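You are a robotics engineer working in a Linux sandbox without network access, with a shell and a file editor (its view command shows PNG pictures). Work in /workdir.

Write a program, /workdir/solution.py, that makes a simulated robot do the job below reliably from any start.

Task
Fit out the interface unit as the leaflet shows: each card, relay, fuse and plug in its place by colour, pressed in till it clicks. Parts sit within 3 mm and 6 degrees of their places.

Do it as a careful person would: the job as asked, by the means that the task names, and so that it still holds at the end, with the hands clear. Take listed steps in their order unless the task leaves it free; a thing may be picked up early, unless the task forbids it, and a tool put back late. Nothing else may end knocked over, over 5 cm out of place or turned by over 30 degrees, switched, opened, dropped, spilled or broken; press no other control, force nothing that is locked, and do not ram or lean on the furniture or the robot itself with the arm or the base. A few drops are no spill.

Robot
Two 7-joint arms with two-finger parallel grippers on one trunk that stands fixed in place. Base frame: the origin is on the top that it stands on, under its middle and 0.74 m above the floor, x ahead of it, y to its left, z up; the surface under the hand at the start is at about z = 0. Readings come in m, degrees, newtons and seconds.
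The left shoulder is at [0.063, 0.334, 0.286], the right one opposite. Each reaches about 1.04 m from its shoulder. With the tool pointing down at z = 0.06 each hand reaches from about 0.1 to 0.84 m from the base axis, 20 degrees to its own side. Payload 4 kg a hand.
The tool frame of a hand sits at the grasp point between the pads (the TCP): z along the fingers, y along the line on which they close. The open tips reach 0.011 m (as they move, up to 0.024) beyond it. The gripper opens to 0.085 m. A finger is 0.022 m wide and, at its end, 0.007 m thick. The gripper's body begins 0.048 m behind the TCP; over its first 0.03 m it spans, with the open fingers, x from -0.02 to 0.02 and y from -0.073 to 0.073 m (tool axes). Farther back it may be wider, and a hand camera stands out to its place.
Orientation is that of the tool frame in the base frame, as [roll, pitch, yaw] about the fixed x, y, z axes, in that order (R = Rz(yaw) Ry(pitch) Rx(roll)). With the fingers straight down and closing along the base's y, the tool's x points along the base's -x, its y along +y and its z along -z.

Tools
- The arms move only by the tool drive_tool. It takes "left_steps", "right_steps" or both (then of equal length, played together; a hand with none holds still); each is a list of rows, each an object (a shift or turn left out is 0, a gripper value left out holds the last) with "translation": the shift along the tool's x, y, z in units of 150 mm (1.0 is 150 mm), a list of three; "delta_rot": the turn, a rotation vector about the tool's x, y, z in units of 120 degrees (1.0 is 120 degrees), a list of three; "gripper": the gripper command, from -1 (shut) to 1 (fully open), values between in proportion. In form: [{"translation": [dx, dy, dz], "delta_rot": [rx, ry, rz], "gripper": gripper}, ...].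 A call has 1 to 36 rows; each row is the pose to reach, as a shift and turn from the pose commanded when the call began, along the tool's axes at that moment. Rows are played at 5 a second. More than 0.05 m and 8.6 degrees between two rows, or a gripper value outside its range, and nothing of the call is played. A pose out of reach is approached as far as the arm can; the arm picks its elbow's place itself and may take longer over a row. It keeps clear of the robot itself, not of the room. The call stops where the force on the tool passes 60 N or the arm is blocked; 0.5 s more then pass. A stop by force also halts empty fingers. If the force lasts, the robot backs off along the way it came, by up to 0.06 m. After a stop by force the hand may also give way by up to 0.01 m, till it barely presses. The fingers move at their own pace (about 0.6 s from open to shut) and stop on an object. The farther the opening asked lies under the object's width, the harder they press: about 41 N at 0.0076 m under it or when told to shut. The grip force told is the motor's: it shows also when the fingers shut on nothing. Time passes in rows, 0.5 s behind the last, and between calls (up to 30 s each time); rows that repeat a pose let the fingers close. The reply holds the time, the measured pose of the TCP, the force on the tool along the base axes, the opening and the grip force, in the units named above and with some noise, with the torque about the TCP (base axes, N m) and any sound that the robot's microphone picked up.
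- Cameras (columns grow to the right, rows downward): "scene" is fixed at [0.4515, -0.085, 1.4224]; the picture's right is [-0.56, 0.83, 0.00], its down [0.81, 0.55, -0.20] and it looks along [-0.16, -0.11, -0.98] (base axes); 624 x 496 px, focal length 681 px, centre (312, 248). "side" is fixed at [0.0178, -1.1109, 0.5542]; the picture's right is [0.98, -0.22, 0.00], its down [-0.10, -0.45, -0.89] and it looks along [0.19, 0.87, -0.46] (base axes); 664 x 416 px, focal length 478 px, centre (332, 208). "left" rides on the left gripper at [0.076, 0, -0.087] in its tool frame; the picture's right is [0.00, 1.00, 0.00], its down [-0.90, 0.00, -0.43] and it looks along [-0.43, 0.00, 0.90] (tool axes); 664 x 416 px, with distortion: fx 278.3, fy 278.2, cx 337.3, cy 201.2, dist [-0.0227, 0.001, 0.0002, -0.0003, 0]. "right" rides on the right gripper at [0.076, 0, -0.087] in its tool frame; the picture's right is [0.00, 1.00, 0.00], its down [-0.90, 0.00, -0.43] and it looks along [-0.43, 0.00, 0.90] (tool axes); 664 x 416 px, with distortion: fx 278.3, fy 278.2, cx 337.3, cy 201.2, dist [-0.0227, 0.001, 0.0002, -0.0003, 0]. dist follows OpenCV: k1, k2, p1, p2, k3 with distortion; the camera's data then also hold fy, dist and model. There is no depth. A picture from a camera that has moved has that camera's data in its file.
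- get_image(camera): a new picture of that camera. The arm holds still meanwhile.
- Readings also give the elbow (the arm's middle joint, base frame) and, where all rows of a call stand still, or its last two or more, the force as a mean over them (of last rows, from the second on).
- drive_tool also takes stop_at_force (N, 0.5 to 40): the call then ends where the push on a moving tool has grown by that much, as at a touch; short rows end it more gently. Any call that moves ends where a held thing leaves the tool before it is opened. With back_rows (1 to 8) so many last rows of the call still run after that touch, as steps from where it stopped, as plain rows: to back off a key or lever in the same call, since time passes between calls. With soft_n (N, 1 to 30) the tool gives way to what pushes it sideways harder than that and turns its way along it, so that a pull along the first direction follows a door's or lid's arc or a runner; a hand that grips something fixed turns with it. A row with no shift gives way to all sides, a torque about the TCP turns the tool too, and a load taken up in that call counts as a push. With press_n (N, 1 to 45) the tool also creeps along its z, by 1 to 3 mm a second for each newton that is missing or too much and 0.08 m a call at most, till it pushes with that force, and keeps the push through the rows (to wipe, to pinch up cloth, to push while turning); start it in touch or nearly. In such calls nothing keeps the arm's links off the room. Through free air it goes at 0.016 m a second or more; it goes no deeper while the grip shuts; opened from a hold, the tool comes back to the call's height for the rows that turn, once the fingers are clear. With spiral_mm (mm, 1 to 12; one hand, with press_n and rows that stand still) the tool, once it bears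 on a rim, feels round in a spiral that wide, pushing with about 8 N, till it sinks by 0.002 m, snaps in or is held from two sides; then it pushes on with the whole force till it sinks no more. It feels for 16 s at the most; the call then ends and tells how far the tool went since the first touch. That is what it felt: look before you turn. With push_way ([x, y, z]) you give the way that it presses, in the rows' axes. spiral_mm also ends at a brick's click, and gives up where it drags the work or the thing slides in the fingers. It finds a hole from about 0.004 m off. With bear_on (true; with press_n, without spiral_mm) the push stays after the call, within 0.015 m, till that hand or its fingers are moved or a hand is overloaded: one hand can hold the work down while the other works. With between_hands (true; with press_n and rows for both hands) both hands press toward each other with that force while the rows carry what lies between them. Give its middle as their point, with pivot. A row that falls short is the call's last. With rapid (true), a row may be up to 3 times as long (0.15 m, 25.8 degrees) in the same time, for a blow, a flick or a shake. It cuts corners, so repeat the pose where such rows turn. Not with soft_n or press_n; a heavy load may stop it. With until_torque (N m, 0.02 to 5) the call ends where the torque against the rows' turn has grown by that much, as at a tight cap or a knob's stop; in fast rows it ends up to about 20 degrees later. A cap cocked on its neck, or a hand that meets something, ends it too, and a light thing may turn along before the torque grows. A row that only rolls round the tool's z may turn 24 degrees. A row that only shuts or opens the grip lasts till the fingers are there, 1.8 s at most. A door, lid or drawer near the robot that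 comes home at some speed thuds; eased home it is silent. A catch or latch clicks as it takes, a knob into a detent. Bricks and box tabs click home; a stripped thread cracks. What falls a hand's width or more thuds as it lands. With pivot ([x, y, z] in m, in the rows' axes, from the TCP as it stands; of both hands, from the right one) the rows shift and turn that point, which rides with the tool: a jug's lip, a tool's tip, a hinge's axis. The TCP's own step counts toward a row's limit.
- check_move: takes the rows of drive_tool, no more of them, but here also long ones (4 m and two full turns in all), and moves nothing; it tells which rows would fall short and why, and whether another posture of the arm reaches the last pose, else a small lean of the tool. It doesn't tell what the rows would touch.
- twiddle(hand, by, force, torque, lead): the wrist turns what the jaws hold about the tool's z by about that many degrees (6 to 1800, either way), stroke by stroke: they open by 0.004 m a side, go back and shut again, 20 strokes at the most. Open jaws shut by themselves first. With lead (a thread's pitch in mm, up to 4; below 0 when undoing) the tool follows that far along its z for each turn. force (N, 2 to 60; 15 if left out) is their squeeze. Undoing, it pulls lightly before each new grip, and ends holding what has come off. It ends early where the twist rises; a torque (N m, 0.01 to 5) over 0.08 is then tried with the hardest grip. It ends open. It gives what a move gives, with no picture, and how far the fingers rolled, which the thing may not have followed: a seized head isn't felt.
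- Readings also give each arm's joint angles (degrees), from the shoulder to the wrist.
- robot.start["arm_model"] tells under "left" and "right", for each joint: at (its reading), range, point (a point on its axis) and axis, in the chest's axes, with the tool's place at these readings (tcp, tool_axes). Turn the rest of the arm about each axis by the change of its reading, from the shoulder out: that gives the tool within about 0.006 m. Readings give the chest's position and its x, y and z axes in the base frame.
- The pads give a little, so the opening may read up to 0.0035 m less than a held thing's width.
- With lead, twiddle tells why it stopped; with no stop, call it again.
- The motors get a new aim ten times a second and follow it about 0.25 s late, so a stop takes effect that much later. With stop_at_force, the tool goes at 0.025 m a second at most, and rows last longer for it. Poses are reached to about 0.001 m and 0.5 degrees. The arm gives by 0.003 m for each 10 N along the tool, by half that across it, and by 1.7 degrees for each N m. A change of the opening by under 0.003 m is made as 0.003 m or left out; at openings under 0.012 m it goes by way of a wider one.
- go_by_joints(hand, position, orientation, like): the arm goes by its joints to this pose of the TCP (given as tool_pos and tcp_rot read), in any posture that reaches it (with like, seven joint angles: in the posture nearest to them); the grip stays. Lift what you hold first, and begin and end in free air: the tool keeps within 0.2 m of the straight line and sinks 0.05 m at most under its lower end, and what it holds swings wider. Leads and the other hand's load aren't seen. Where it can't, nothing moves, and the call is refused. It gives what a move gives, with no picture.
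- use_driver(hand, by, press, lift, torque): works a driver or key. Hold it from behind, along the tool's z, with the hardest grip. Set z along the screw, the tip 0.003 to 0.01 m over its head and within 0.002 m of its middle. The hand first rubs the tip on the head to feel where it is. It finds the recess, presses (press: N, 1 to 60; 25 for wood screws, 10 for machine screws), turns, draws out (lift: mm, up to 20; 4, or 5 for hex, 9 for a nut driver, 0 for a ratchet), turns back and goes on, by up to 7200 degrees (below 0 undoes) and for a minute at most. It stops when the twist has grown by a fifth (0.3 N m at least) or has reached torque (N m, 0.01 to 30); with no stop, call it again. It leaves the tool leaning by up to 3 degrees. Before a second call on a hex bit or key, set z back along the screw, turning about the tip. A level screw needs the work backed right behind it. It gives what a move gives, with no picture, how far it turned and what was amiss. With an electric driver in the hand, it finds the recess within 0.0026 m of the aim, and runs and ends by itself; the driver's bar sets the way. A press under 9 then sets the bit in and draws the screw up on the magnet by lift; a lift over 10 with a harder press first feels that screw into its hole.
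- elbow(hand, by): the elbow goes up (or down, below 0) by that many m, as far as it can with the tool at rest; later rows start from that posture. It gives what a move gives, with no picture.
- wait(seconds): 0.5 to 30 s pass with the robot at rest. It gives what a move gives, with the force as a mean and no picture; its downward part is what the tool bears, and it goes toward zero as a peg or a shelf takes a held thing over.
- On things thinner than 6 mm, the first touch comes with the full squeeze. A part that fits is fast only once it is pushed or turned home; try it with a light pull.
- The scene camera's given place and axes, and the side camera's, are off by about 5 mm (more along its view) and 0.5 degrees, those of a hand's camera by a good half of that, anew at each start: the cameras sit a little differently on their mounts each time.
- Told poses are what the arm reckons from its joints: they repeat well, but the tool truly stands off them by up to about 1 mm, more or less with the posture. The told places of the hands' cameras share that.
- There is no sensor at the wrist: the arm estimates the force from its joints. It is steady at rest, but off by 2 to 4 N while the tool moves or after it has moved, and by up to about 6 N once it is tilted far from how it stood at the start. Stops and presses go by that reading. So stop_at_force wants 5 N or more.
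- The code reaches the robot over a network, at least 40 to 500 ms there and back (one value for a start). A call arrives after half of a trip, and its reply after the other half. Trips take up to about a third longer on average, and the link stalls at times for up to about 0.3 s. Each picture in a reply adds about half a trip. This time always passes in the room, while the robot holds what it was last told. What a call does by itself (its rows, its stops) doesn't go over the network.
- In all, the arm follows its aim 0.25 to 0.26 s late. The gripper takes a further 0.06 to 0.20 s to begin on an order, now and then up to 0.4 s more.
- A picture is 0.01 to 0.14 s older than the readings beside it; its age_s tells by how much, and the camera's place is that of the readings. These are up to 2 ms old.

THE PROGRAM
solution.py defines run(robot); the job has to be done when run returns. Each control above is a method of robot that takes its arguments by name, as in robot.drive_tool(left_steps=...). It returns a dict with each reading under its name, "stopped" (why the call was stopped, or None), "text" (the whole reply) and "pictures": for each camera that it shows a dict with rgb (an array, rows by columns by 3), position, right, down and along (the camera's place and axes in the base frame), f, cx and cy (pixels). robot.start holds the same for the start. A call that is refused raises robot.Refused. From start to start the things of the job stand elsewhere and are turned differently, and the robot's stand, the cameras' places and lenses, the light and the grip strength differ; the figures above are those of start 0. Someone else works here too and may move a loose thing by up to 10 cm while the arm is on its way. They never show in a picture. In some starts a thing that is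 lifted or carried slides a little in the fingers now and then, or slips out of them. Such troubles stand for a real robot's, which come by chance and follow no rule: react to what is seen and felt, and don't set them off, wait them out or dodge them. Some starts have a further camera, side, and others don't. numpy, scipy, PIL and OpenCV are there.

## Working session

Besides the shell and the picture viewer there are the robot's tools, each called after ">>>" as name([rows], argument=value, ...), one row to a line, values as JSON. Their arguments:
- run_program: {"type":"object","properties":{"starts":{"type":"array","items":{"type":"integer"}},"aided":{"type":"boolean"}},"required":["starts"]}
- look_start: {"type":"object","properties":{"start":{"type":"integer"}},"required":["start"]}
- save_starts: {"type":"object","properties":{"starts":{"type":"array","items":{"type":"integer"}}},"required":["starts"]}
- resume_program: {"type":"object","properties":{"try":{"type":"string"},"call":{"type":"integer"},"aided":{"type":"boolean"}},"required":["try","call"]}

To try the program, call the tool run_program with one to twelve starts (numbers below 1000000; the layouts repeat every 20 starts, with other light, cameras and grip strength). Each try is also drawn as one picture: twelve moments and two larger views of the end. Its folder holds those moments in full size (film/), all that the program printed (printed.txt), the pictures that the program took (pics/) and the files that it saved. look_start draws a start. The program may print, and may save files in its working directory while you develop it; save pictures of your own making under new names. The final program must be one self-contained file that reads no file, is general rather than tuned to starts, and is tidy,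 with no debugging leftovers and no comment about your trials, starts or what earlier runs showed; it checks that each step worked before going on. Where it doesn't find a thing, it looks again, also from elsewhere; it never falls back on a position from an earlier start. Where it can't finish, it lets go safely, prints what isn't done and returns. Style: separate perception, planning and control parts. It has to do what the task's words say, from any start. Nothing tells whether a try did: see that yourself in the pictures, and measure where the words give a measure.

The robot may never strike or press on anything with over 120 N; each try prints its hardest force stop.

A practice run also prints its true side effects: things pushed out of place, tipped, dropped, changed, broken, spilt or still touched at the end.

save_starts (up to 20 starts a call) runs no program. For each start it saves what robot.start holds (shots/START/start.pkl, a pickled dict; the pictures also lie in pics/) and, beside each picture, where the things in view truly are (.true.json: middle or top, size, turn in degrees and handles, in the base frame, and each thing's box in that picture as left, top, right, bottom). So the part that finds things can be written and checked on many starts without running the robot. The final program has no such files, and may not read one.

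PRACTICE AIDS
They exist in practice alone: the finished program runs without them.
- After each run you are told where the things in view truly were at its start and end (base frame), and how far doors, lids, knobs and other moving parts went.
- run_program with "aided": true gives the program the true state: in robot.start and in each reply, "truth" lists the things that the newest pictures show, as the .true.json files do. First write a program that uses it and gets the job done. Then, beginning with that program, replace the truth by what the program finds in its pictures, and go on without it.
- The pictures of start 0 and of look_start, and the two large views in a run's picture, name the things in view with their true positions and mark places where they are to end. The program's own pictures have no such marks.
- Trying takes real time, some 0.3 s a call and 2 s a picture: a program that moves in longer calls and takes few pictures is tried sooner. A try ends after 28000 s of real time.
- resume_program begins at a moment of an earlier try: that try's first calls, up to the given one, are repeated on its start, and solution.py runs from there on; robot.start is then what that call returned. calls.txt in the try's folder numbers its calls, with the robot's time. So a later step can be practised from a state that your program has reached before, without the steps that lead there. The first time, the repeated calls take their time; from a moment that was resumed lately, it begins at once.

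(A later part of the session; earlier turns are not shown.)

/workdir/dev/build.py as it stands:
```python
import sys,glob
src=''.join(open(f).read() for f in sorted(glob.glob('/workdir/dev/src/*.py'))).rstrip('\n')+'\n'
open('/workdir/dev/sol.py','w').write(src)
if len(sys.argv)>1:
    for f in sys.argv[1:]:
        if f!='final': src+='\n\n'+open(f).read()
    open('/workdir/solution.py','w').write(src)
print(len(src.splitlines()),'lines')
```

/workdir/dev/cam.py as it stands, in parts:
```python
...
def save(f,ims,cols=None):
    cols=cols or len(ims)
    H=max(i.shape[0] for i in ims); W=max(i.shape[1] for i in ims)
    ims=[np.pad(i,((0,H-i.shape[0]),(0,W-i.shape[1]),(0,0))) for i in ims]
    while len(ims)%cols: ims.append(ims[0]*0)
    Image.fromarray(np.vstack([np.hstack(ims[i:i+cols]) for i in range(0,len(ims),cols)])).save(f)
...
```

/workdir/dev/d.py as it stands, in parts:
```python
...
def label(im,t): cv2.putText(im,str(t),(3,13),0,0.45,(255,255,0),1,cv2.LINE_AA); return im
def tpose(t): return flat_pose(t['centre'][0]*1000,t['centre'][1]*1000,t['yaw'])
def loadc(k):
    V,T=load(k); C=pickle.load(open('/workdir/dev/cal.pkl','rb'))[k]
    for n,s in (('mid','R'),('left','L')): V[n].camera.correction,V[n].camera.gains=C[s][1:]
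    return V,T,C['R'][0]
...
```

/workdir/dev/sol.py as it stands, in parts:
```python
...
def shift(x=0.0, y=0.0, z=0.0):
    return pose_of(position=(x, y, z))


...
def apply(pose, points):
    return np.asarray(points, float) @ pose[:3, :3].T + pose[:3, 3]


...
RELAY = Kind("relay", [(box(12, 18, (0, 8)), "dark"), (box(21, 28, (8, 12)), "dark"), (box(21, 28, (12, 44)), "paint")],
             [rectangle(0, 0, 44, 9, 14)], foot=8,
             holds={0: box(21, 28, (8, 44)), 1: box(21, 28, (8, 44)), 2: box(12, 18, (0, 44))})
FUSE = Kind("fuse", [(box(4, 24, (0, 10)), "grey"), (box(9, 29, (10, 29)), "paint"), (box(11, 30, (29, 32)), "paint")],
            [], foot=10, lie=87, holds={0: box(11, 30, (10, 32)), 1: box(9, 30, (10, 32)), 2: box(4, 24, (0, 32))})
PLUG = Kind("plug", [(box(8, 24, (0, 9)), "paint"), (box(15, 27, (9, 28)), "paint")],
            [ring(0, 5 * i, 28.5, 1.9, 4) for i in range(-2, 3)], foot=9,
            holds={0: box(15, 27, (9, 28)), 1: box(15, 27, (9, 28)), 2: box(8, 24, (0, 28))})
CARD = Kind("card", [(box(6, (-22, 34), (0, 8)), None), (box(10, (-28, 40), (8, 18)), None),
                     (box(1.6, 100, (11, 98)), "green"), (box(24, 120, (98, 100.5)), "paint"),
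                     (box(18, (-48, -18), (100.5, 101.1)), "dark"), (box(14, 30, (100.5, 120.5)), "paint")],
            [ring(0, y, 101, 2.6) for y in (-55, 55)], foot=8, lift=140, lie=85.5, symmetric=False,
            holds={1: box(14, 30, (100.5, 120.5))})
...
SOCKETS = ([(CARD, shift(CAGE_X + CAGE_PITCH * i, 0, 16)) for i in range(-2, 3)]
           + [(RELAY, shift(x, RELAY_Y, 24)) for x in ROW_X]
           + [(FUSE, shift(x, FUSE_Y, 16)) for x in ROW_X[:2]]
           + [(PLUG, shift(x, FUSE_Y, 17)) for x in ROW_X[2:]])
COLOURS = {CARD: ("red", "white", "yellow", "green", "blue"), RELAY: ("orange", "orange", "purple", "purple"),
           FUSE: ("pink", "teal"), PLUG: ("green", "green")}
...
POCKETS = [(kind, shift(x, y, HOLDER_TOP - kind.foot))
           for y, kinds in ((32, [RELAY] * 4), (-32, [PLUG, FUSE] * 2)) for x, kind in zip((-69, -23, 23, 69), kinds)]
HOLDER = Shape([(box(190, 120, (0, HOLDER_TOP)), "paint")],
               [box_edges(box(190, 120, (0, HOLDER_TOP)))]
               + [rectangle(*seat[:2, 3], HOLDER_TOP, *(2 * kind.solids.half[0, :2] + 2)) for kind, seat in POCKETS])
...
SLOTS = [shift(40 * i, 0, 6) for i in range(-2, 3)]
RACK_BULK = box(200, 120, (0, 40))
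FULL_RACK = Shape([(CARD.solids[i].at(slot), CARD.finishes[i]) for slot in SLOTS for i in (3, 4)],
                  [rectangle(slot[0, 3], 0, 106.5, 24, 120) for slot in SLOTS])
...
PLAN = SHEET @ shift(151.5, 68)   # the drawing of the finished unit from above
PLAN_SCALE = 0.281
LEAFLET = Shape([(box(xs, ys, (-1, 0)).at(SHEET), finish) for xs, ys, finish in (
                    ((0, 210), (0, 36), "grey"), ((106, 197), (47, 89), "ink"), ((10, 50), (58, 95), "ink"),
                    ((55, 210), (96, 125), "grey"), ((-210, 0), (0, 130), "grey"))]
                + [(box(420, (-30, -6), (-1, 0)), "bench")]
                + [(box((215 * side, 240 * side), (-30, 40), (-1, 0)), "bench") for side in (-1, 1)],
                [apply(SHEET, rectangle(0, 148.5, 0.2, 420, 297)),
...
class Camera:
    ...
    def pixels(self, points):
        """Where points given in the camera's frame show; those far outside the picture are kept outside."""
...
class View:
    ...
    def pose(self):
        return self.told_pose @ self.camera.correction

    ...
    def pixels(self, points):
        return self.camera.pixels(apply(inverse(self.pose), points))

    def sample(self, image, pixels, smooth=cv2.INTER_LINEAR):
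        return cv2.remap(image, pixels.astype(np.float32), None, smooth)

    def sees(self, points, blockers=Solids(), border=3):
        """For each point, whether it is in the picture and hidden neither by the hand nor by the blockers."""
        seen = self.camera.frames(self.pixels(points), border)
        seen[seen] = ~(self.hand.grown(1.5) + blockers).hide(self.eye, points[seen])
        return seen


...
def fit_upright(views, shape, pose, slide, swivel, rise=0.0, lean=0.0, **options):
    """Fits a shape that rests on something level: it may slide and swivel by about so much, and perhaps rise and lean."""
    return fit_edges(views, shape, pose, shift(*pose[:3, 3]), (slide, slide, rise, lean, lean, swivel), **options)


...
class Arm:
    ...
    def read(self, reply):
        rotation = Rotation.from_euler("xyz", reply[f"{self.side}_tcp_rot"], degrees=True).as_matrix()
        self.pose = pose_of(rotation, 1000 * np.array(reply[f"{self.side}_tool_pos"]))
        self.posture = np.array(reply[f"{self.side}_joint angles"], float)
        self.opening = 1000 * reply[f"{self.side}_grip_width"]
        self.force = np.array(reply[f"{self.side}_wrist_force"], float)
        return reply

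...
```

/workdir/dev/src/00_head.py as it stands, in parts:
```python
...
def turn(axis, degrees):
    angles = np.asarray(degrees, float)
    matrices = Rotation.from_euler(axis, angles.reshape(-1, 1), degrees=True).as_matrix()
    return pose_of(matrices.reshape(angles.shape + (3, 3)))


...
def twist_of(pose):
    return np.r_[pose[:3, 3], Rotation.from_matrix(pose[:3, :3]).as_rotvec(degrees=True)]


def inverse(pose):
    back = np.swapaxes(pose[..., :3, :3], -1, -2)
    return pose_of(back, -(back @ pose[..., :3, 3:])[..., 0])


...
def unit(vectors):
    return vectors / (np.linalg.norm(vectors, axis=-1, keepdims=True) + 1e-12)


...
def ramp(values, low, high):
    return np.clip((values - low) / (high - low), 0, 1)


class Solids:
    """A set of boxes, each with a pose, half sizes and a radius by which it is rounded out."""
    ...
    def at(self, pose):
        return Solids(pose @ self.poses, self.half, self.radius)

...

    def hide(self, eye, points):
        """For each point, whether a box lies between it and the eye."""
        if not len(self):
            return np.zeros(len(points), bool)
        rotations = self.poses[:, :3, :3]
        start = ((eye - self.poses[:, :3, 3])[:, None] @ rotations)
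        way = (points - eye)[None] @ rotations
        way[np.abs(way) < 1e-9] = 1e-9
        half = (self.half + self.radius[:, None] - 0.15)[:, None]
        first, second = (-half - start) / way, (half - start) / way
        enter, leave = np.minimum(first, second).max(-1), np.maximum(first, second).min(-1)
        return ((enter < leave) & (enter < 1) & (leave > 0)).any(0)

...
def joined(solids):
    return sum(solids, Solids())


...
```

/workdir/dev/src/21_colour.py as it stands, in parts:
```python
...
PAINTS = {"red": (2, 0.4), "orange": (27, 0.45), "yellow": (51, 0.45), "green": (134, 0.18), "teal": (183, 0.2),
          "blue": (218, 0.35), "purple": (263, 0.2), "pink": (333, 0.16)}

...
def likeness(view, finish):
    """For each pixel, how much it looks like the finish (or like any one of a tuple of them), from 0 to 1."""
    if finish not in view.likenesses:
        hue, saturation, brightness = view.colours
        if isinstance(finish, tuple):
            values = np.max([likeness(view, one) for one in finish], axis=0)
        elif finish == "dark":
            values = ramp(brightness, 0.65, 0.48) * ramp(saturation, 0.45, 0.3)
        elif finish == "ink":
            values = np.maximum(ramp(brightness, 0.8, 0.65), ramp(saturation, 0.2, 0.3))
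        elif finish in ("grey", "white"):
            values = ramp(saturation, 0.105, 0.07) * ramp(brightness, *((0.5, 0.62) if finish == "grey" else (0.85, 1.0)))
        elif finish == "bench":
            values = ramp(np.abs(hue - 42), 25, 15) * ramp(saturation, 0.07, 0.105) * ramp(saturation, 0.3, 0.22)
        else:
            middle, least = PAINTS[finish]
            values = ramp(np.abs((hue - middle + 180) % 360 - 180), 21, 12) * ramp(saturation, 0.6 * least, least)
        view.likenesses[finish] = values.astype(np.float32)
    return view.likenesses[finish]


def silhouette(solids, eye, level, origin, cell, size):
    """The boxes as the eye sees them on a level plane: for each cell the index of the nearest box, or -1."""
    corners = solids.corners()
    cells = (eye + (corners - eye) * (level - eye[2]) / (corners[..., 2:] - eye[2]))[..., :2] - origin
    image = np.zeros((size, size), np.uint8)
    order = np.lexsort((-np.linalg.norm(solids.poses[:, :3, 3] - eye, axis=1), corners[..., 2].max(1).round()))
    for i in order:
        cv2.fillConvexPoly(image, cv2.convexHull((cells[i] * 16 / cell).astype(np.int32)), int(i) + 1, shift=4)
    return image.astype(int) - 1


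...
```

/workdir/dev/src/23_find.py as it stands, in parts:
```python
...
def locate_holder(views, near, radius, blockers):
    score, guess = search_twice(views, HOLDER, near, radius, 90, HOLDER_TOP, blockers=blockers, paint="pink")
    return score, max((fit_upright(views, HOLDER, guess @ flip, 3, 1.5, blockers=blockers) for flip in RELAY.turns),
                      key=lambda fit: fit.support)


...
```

View /workdir/view/a.png

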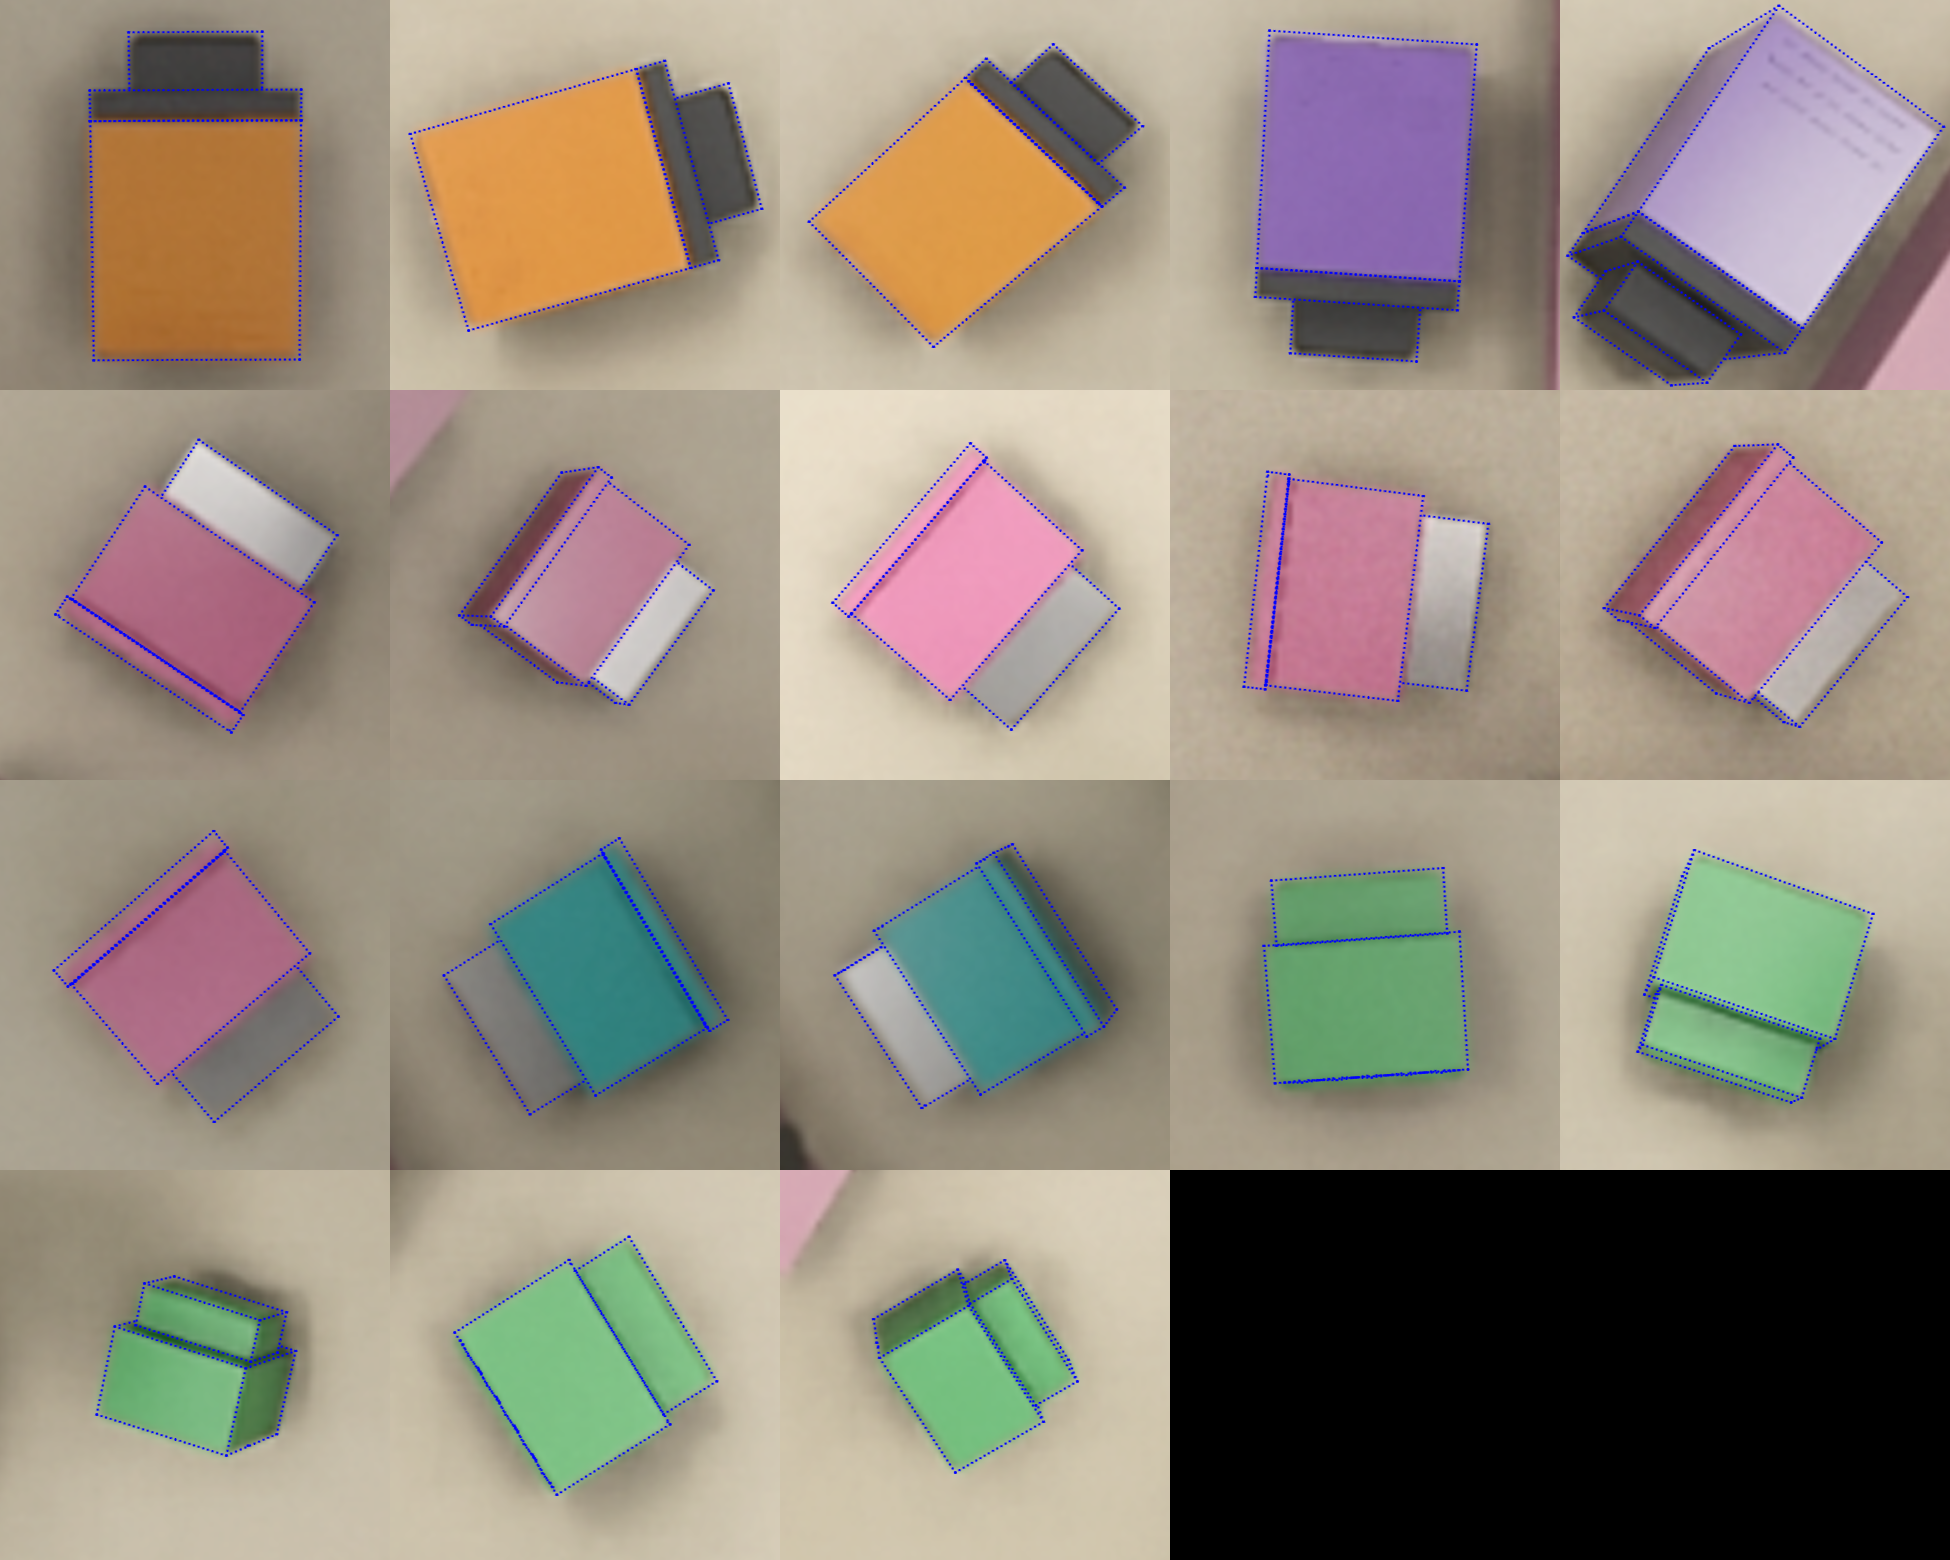

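```bash
cd /workdir && python3 - <<'EOF'
s=open('dev/src/21_colour.py').read()
s=s.replace('''def silhouette(''','''def agreement(views, shape, pose, paint, blockers=Solids()):
    """The share of the shape's visible surface that has the colours it should have."""
    points, normals, areas, boxes = shape.solids.at(pose).surface()
    matching = total = 0.0
    for view in views:
        weights = areas * ramp((unit(view.eye - points) * normals).sum(1), 0.2, 1)
        weights[weights > 0] *= view.sees(points[weights > 0], blockers + shape.solids.at(pose))
        for i, finish in enumerate(shape.finishes):
            if finish:
                values = view.sample(likeness(view, paint if finish == "paint" else finish), view.pixels(points)[None])[0]
                matching, total = matching + values @ (weights * (boxes == i)), total + weights @ (boxes == i)
    return matching / (total + 1.0)


def silhouette(''')
s=s.replace('"pink": (333, 0.16)}','"pink": (331, 0.36), "rose": (336, 0.16)}')
s=s.replace('ramp(saturation, 0.6 * least, least)','ramp(saturation, 0.7 * least, least)')
open('dev/src/21_colour.py','w').write(s)
s=open('dev/src/00_head.py').read()
s=s.replace('''    def hide(self''','''    def surface(self):
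        """Points spread over all faces, with their normals, the area each stands for and the box it belongs to."""
        face = np.array(list(itertools.product(np.linspace(-0.8, 0.8, 5), np.linspace(-0.8, 0.8, 5), (-1, 1))))
        local = np.concatenate([np.roll(face, turns, axis=1) for turns in range(3)])
        outward, axes = np.trunc(local), np.swapaxes(self.poses[:, :3, :3], 1, 2)
        points = (local * self.half[:, None]) @ axes + self.poses[:, None, :3, 3]
        areas = np.where(outward == 0, 0.4 * self.half[:, None], 1).prod(-1)
        return points.reshape(-1, 3), (outward @ axes).reshape(-1, 3), areas.ravel(), np.arange(areas.size) // len(local)

    def hide(self''')
open('dev/src/00_head.py','w').write(s)
s=open('dev/src/23_find.py').read()
s=s.replace('paint="pink"','paint="rose"')
open('dev/src/23_find.py','w').write(s)
EOF
cat > dev/t.py <<'EOF'
from d import *
KN={'relay':RELAY,'fuse':FUSE,'plug':PLUG}
import collections
S=collections.defaultdict(list)
for k in range(20):
    V,T,U=loadc(k)
    g=lambda n:tpose([t for t in T if t['name']==n][0])
    v=[V['holder']]
    H=fit_upright(v,HOLDER,g('relay holder'),3,1.5)
    for kind,seat in POCKETS:
        p=H.pose@seat
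        tr=[t for t in T if t['tilt']<45 and t['name'].split()[-1] in KN and np.linalg.norm(np.array(t['centre'][:2])*1000-p[:2,3])<8]
        f=fit_upright(v,kind,p,1,2,0.3,2,reaches=(3,2,1.5))
        for c in set(COLOURS[kind]):
            a=agreement(v,kind,f.pose,c)
            S[kind.name,c,bool(tr) and tr[0]['name'].startswith(c)].append((a,f.support,f.seen,*np.abs(twist_of(inverse(p)@f.pose)[[0,1,3,4,5]])))
    if 'rack' not in V: continue
    v=[V['rack']]
    R=fit_upright(v,FULL_RACK,g('red plug-in card'),3,1.5)
    for slot,col in zip(SLOTS,('yellow','blue','red','green','white')):
        others=joined(CARD.solids.at(R.pose@s) for s in SLOTS if s is not slot)+RACK_BULK.at(R.pose)
        for fl in (0,180):
            p=R.pose@slot@turn('z',fl)
            f=fit_upright(v,CARD,p,2,1,0.3,1.5,blockers=others)
            for c in COLOURS[CARD]:
                S['card',c if c==col else 'wrong',fl==0].append((agreement(v,CARD,f.pose,c,others),f.support,f.seen,*np.abs(twist_of(inverse(p)@f.pose)[[0,1,3,4,5]])))
for n,r in sorted(S.items()):
    a=np.array(r)
    print('%-28s n=%3d'%(n,len(a)),*[np.percentile(a[:,i],[0,10,50,90,100]) for i in range(2)],np.percentile(a[:,2],10).round(2),a[:,3:].max(0).round(1))
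EOF
python3 dev/t.py
```

```text
('card', 'blue', False)      n= 20 [0.59 0.6  0.63 0.68 0.69] [0.41 0.46 0.51 0.54 0.59] 0.87 [2.4 0.9 0.7 1.5 0.3]
('card', 'blue', True)       n= 20 [0.8  0.82 0.83 0.92 0.94] [0.53 0.6  0.66 0.68 0.74] 0.87 [2.2 1.  0.8 1.4 0.3]
('card', 'green', False)     n= 20 [0.49 0.59 0.62 0.64 0.65] [0.36 0.41 0.48 0.5  0.63] 0.83 [2.5 0.5 0.5 1.2 0.5]
('card', 'green', True)      n= 20 [0.6  0.82 0.83 0.97 0.97] [0.48 0.52 0.6  0.63 0.65] 0.83 [3.  0.8 0.9 1.6 0.4]
('card', 'red', False)       n= 20 [0.6  0.61 0.61 0.65 0.67] [0.4  0.45 0.51 0.53 0.54] 1.0 [1.7 0.6 0.7 0.9 0.3]
('card', 'red', True)        n= 20 [0.77 0.83 0.83 0.95 0.96] [0.49 0.61 0.64 0.68 0.69] 1.0 [1.8 0.8 0.9 0.9 0.3]
('card', 'white', False)     n= 20 [0.35 0.43 0.46 0.47 0.51] [0.41 0.43 0.46 0.52 0.65] 0.78 [2.9 1.1 0.4 1.2 0.5]
('card', 'white', True)      n= 20 [0.42 0.63 0.65 0.67 0.77] [0.49 0.51 0.56 0.6  0.63] 0.78 [3.2 1.4 1.2 1.4 0.3]
('card', 'wrong', False)     n=400 [0. 0. 0. 0. 0.] [0.36 0.43 0.49 0.53 0.65] 0.79 [2.9 1.1 0.7 1.5 0.5]
('card', 'wrong', True)      n=400 [0.07 0.09 0.11 0.12 0.27] [0.48 0.53 0.61 0.67 0.74] 0.79 [3.2 1.4 1.2 1.6 0.5]
('card', 'yellow', False)    n= 20 [0.54 0.57 0.6  0.65 0.67] [0.4  0.45 0.49 0.52 0.54] 0.81 [1.9 1.  0.6 1.5 0.2]
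('card', 'yellow', True)     n= 20 [0.67 0.76 0.8  0.85 0.86] [0.49 0.54 0.58 0.63 0.67] 0.82 [1.9 1.4 1.  1.4 0.5]
('fuse', 'pink', False)      n= 38 [0.   0.   0.08 0.2  0.35] [0.17 0.32 0.4  0.8  0.94] 1.0 [1.8 0.4 0.6 2.1 0.5]
('fuse', 'pink', True)       n=  2 [0.84 0.85 0.91 0.97 0.98] [0.55 0.55 0.55 0.55 0.55] 1.0 [0.5 0.2 0.2 0.7 0.5]
('fuse', 'teal', False)      n= 28 [0. 0. 0. 0. 0.] [0.17 0.27 0.37 0.48 0.55] 1.0 [1.8 0.4 0.6 2.1 0.5]
('fuse', 'teal', True)       n= 12 [0.96 1.   1.   1.   1.  ] [0.5  0.61 0.78 0.82 0.94] 1.0 [0.7 0.3 0.4 1.5 0.5]
('plug', 'green', False)     n= 19 [0. 0. 0. 0. 0.] [0.11 0.12 0.16 0.26 0.28] 1.0 [0.7 0.5 0.9 1.3 0.5]
('plug', 'green', True)      n= 21 [0.78 0.8  0.81 0.92 0.94] [0.49 0.55 0.72 0.82 0.82] 1.0 [0.4 0.4 0.8 1.  0.5]
('relay', 'orange', False)   n= 70 [0.   0.   0.   0.   0.01] [0.06 0.09 0.13 0.71 0.76] 1.0 [2.1 0.6 1.3 1.7 2. ]
('relay', 'orange', True)    n= 10 [0.71 0.71 0.73 0.74 0.74] [0.6  0.63 0.69 0.75 0.78] 1.0 [1.  0.5 1.  0.8 1. ]
('relay', 'purple', False)   n= 53 [0. 0. 0. 0. 0.] [0.06 0.09 0.12 0.69 0.78] 1.0 [2.1 0.5 1.3 1.7 1. ]
('relay', 'purple', True)    n= 27 [0.7  0.72 0.79 0.84 0.85] [0.48 0.55 0.67 0.72 0.76] 1.0 [1.2 0.6 1.2 1.6 2. ]
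```

```bash
cd /workdir && cat >> dev/src/23_find.py <<'EOF'


def read_leaflet(view, leaflet):
    """The colour for each socket, from the drawing of the finished unit; None if it does not show clearly."""
    nudges = np.array(list(itertools.product(np.arange(-6, 6.1, 0.5), np.arange(-6, 6.1, 0.5), [0])))
    tables = {kind: [] for kind in COLOURS}
    for kind, seat in SOCKETS:
        patch = kind.solids[kind.finishes.index("paint")].at(seat).surface()[0] * (PLAN_SCALE, PLAN_SCALE, 0)
        points = apply(leaflet @ PLAN, nudges[:, None] + np.unique(patch, axis=0))
        if not view.sees(points[len(nudges) // 2]).all():
            return None
        tables[kind].append([view.sample(likeness(view, colour), view.pixels(points)).mean(1) * (colour != "white")
                             for colour in COLOURS[kind]])
    best = sum(np.max(table, axis=1).sum(0) for table in tables.values()).argmax()
    colours = []
    for kind, table in tables.items():
        shares = np.array(table)[..., best]
        for row, column in zip(*linear_sum_assignment(-shares)):
            colours.append(COLOURS[kind][column])
            rivals = [share for share, colour in zip(shares[row], COLOURS[kind]) if colour != colours[-1]]
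            print('%s %.2f/%.2f'%(colours[-1][:3],shares[row,column],max(rivals,default=0)),end=' ')
    print(nudges[best])
    return colours
EOF
cat > dev/t.py <<'EOF'
from d import *
ims=[]
for k in range(20):
    V,T,U=loadc(k)
    tr=tpose([t for t in T if t['name']=='leaflet'][0])@shift(0,-96.5)
    for n in ('leaf',):
        f=fit_upright([V[n]],LEAFLET,tr,4,1.5,reaches=(6,4,2.5,1.5))
        print(k,'%.2f'%f.support,end=' ')
        if read_leaflet(V[n],f.pose) is None: print()
        X,Y=np.meshgrid(np.arange(-60,60,0.3),np.arange(35,-35,-0.3))
        v=V[n]; im=v.sample(v.image,v.pixels(apply(f.pose@PLAN,np.stack([X,Y,0*X],-1))),cv2.INTER_CUBIC).clip(0,255).astype(np.uint8)
        for kind,seat in SOCKETS: cv2.circle(im,(int((seat[0,3]*PLAN_SCALE+60)/0.3),int((35-seat[1,3]*PLAN_SCALE)/0.3)),2,(0,255,255),-1)
        ims.append(label(im,k))
save('/workdir/view/a.png',ims,4)
EOF
python3 dev/t.py
```

```text
0 0.59 red 0.44/0.00 whi 0.00/0.06 yel 0.46/0.00 gre 0.18/0.11 blu 0.38/0.01 ora 0.00/0.00 ora 0.00/0.00 pur 0.00/0.00 pur 0.00/0.00 pin 0.00/0.00 tea 0.00/0.00 gre 0.00/0.00 gre 0.00/0.00 [ 2.  -3.5  0. ]
1 0.57 red 0.57/0.00 whi 0.00/0.12 yel 0.54/0.00 gre 0.38/0.11 blu 0.48/0.02 ora 0.46/0.00 pur 0.57/0.00 pur 0.54/0.00 ora 0.51/0.00 pin 0.55/0.00 tea 0.81/0.00 gre 0.60/0.00 gre 0.63/0.00 [0.  0.5 0. ]
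2 0.53 red 0.56/0.00 whi 0.00/0.10 yel 0.54/0.00 gre 0.35/0.11 blu 0.45/0.01 ora 0.47/0.00 pur 0.44/0.00 pur 0.47/0.00 ora 0.41/0.00 pin 0.45/0.00 tea 0.71/0.00 gre 0.31/0.00 gre 0.45/0.00 [ 0.  -0.5  0. ]
3 0.41 red 0.59/0.00 whi 0.00/0.10 yel 0.55/0.00 gre 0.27/0.16 blu 0.45/0.00 ora 0.48/0.00 pur 0.09/0.00 pur 0.25/0.00 ora 0.56/0.00 pin 0.27/0.00 tea 0.57/0.00 gre 0.34/0.00 gre 0.44/0.00 [-1. -1.  0.]
4 0.66 
5 0.51 red 0.46/0.00 whi 0.00/0.07 yel 0.47/0.00 gre 0.30/0.11 blu 0.40/0.01 ora 0.27/0.00 pur 0.38/0.00 pur 0.42/0.00 ora 0.39/0.00 pin 0.35/0.00 tea 0.82/0.00 gre 0.66/0.00 gre 0.77/0.00 [-1.  0.  0.]
6 0.58 red 0.52/0.00 whi 0.00/0.06 yel 0.58/0.00 gre 0.31/0.08 blu 0.53/0.00 ora 0.44/0.00 pur 0.62/0.00 pur 0.60/0.00 ora 0.39/0.00 pin 0.66/0.00 tea 0.82/0.00 gre 0.76/0.00 gre 0.72/0.00 [ 0.  -0.5  0. ]
7 0.58 red 0.51/0.00 whi 0.00/0.08 yel 0.60/0.00 gre 0.33/0.12 blu 0.44/0.01 ora 0.34/0.00 pur 0.39/0.00 pur 0.45/0.00 ora 0.29/0.00 pin 0.40/0.00 tea 0.72/0.00 gre 0.66/0.00 gre 0.49/0.00 [ 0.5 -0.5  0. ]
8 0.61 red 0.52/0.00 whi 0.00/0.13 yel 0.53/0.00 gre 0.32/0.12 blu 0.47/0.01 ora 0.50/0.00 pur 0.43/0.00 pur 0.48/0.00 ora 0.46/0.00 pin 0.42/0.00 tea 0.66/0.00 gre 0.45/0.00 gre 0.29/0.00 [ 0.  -0.5  0. ]
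9 0.59 red 0.62/0.00 whi 0.00/0.12 yel 0.63/0.00 gre 0.37/0.13 blu 0.47/0.01 ora 0.58/0.00 pur 0.46/0.00 pur 0.46/0.00 ora 0.52/0.00 pin 0.45/0.00 tea 0.75/0.00 gre 0.57/0.00 gre 0.25/0.00 [0.5 1.  0. ]
10 0.50 red 0.56/0.00 whi 0.00/0.10 yel 0.59/0.00 gre 0.25/0.14 blu 0.37/0.01 ora 0.49/0.00 pur 0.19/0.00 pur 0.24/0.00 ora 0.57/0.00 pin 0.28/0.00 tea 0.62/0.00 gre 0.31/0.00 gre 0.52/0.00 [-1.  0.  0.]
11 0.54 red 0.62/0.00 whi 0.00/0.09 yel 0.69/0.00 gre 0.36/0.12 blu 0.48/0.01 ora 0.59/0.00 pur 0.60/0.00 pur 0.56/0.00 ora 0.57/0.00 pin 0.50/0.00 tea 0.86/0.00 gre 0.66/0.00 gre 0.77/0.00 [0. 0. 0.]
12 0.50 red 0.65/0.00 whi 0.00/0.10 yel 0.64/0.00 gre 0.39/0.10 blu 0.50/0.01 ora 0.57/0.00 pur 0.37/0.00 pur 0.37/0.00 ora 0.57/0.00 pin 0.36/0.00 tea 0.63/0.00 gre 0.20/0.00 gre 0.18/0.00 [0.5 1.  0. ]
13 0.69 red 0.60/0.00 whi 0.00/0.14 yel 0.59/0.00 gre 0.38/0.15 blu 0.55/0.01 ora 0.49/0.00 pur 0.27/0.00 pur 0.25/0.00 ora 0.36/0.00 pin 0.49/0.00 tea 0.69/0.00 gre 0.17/0.00 gre 0.19/0.00 [0.5 1.5 0. ]
14 0.56 red 0.51/0.00 whi 0.00/0.12 yel 0.60/0.00 gre 0.37/0.12 blu 0.47/0.01 ora 0.65/0.00 pur 0.51/0.00 pur 0.48/0.00 ora 0.54/0.00 pin 0.39/0.00 tea 0.73/0.00 gre 0.52/0.00 gre 0.50/0.00 [-0.5 -1.   0. ]
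15 0.56 red 0.50/0.00 whi 0.00/0.12 yel 0.54/0.00 gre 0.38/0.12 blu 0.48/0.01 ora 0.52/0.00 pur 0.60/0.00 pur 0.61/0.00 ora 0.52/0.00 pin 0.65/0.00 tea 0.91/0.00 gre 0.82/0.00 gre 0.78/0.00 [0.  0.5 0. ]
16 0.61 red 0.53/0.00 whi 0.00/0.11 yel 0.54/0.00 gre 0.42/0.11 blu 0.50/0.01 ora 0.38/0.00 pur 0.40/0.00 pur 0.46/0.00 ora 0.39/0.00 pin 0.55/0.00 tea 0.86/0.00 gre 0.66/0.00 gre 0.54/0.00 [0. 1. 0.]
17 0.57 red 0.52/0.00 whi 0.00/0.09 yel 0.56/0.00 gre 0.40/0.09 blu 0.52/0.00 ora 0.45/0.00 pur 0.57/0.00 pur 0.64/0.00 ora 0.45/0.00 pin 0.59/0.00 tea 0.85/0.00 gre 0.77/0.00 gre 0.77/0.00 [ 0.  -0.5  0. ]
18 0.56 red 0.58/0.00 whi 0.00/0.11 yel 0.62/0.00 gre 0.36/0.09 blu 0.45/0.01 ora 0.54/0.00 pur 0.45/0.00 pur 0.57/0.00 ora 0.64/0.00 pin 0.52/0.00 tea 0.75/0.00 gre 0.43/0.00 gre 0.56/0.00 [-0.5 -1.   0. ]
19 0.58 red 0.59/0.00 whi 0.00/0.07 yel 0.59/0.00 gre 0.24/0.11 blu 0.42/0.01 ora 0.41/0.00 pur 0.15/0.00 pur 0.14/0.00 ora 0.44/0.00 pin 0.14/0.00 tea 0.43/0.00 gre 0.28/0.00 gre 0.16/0.00 [-0.5 -1.   0. ]
```

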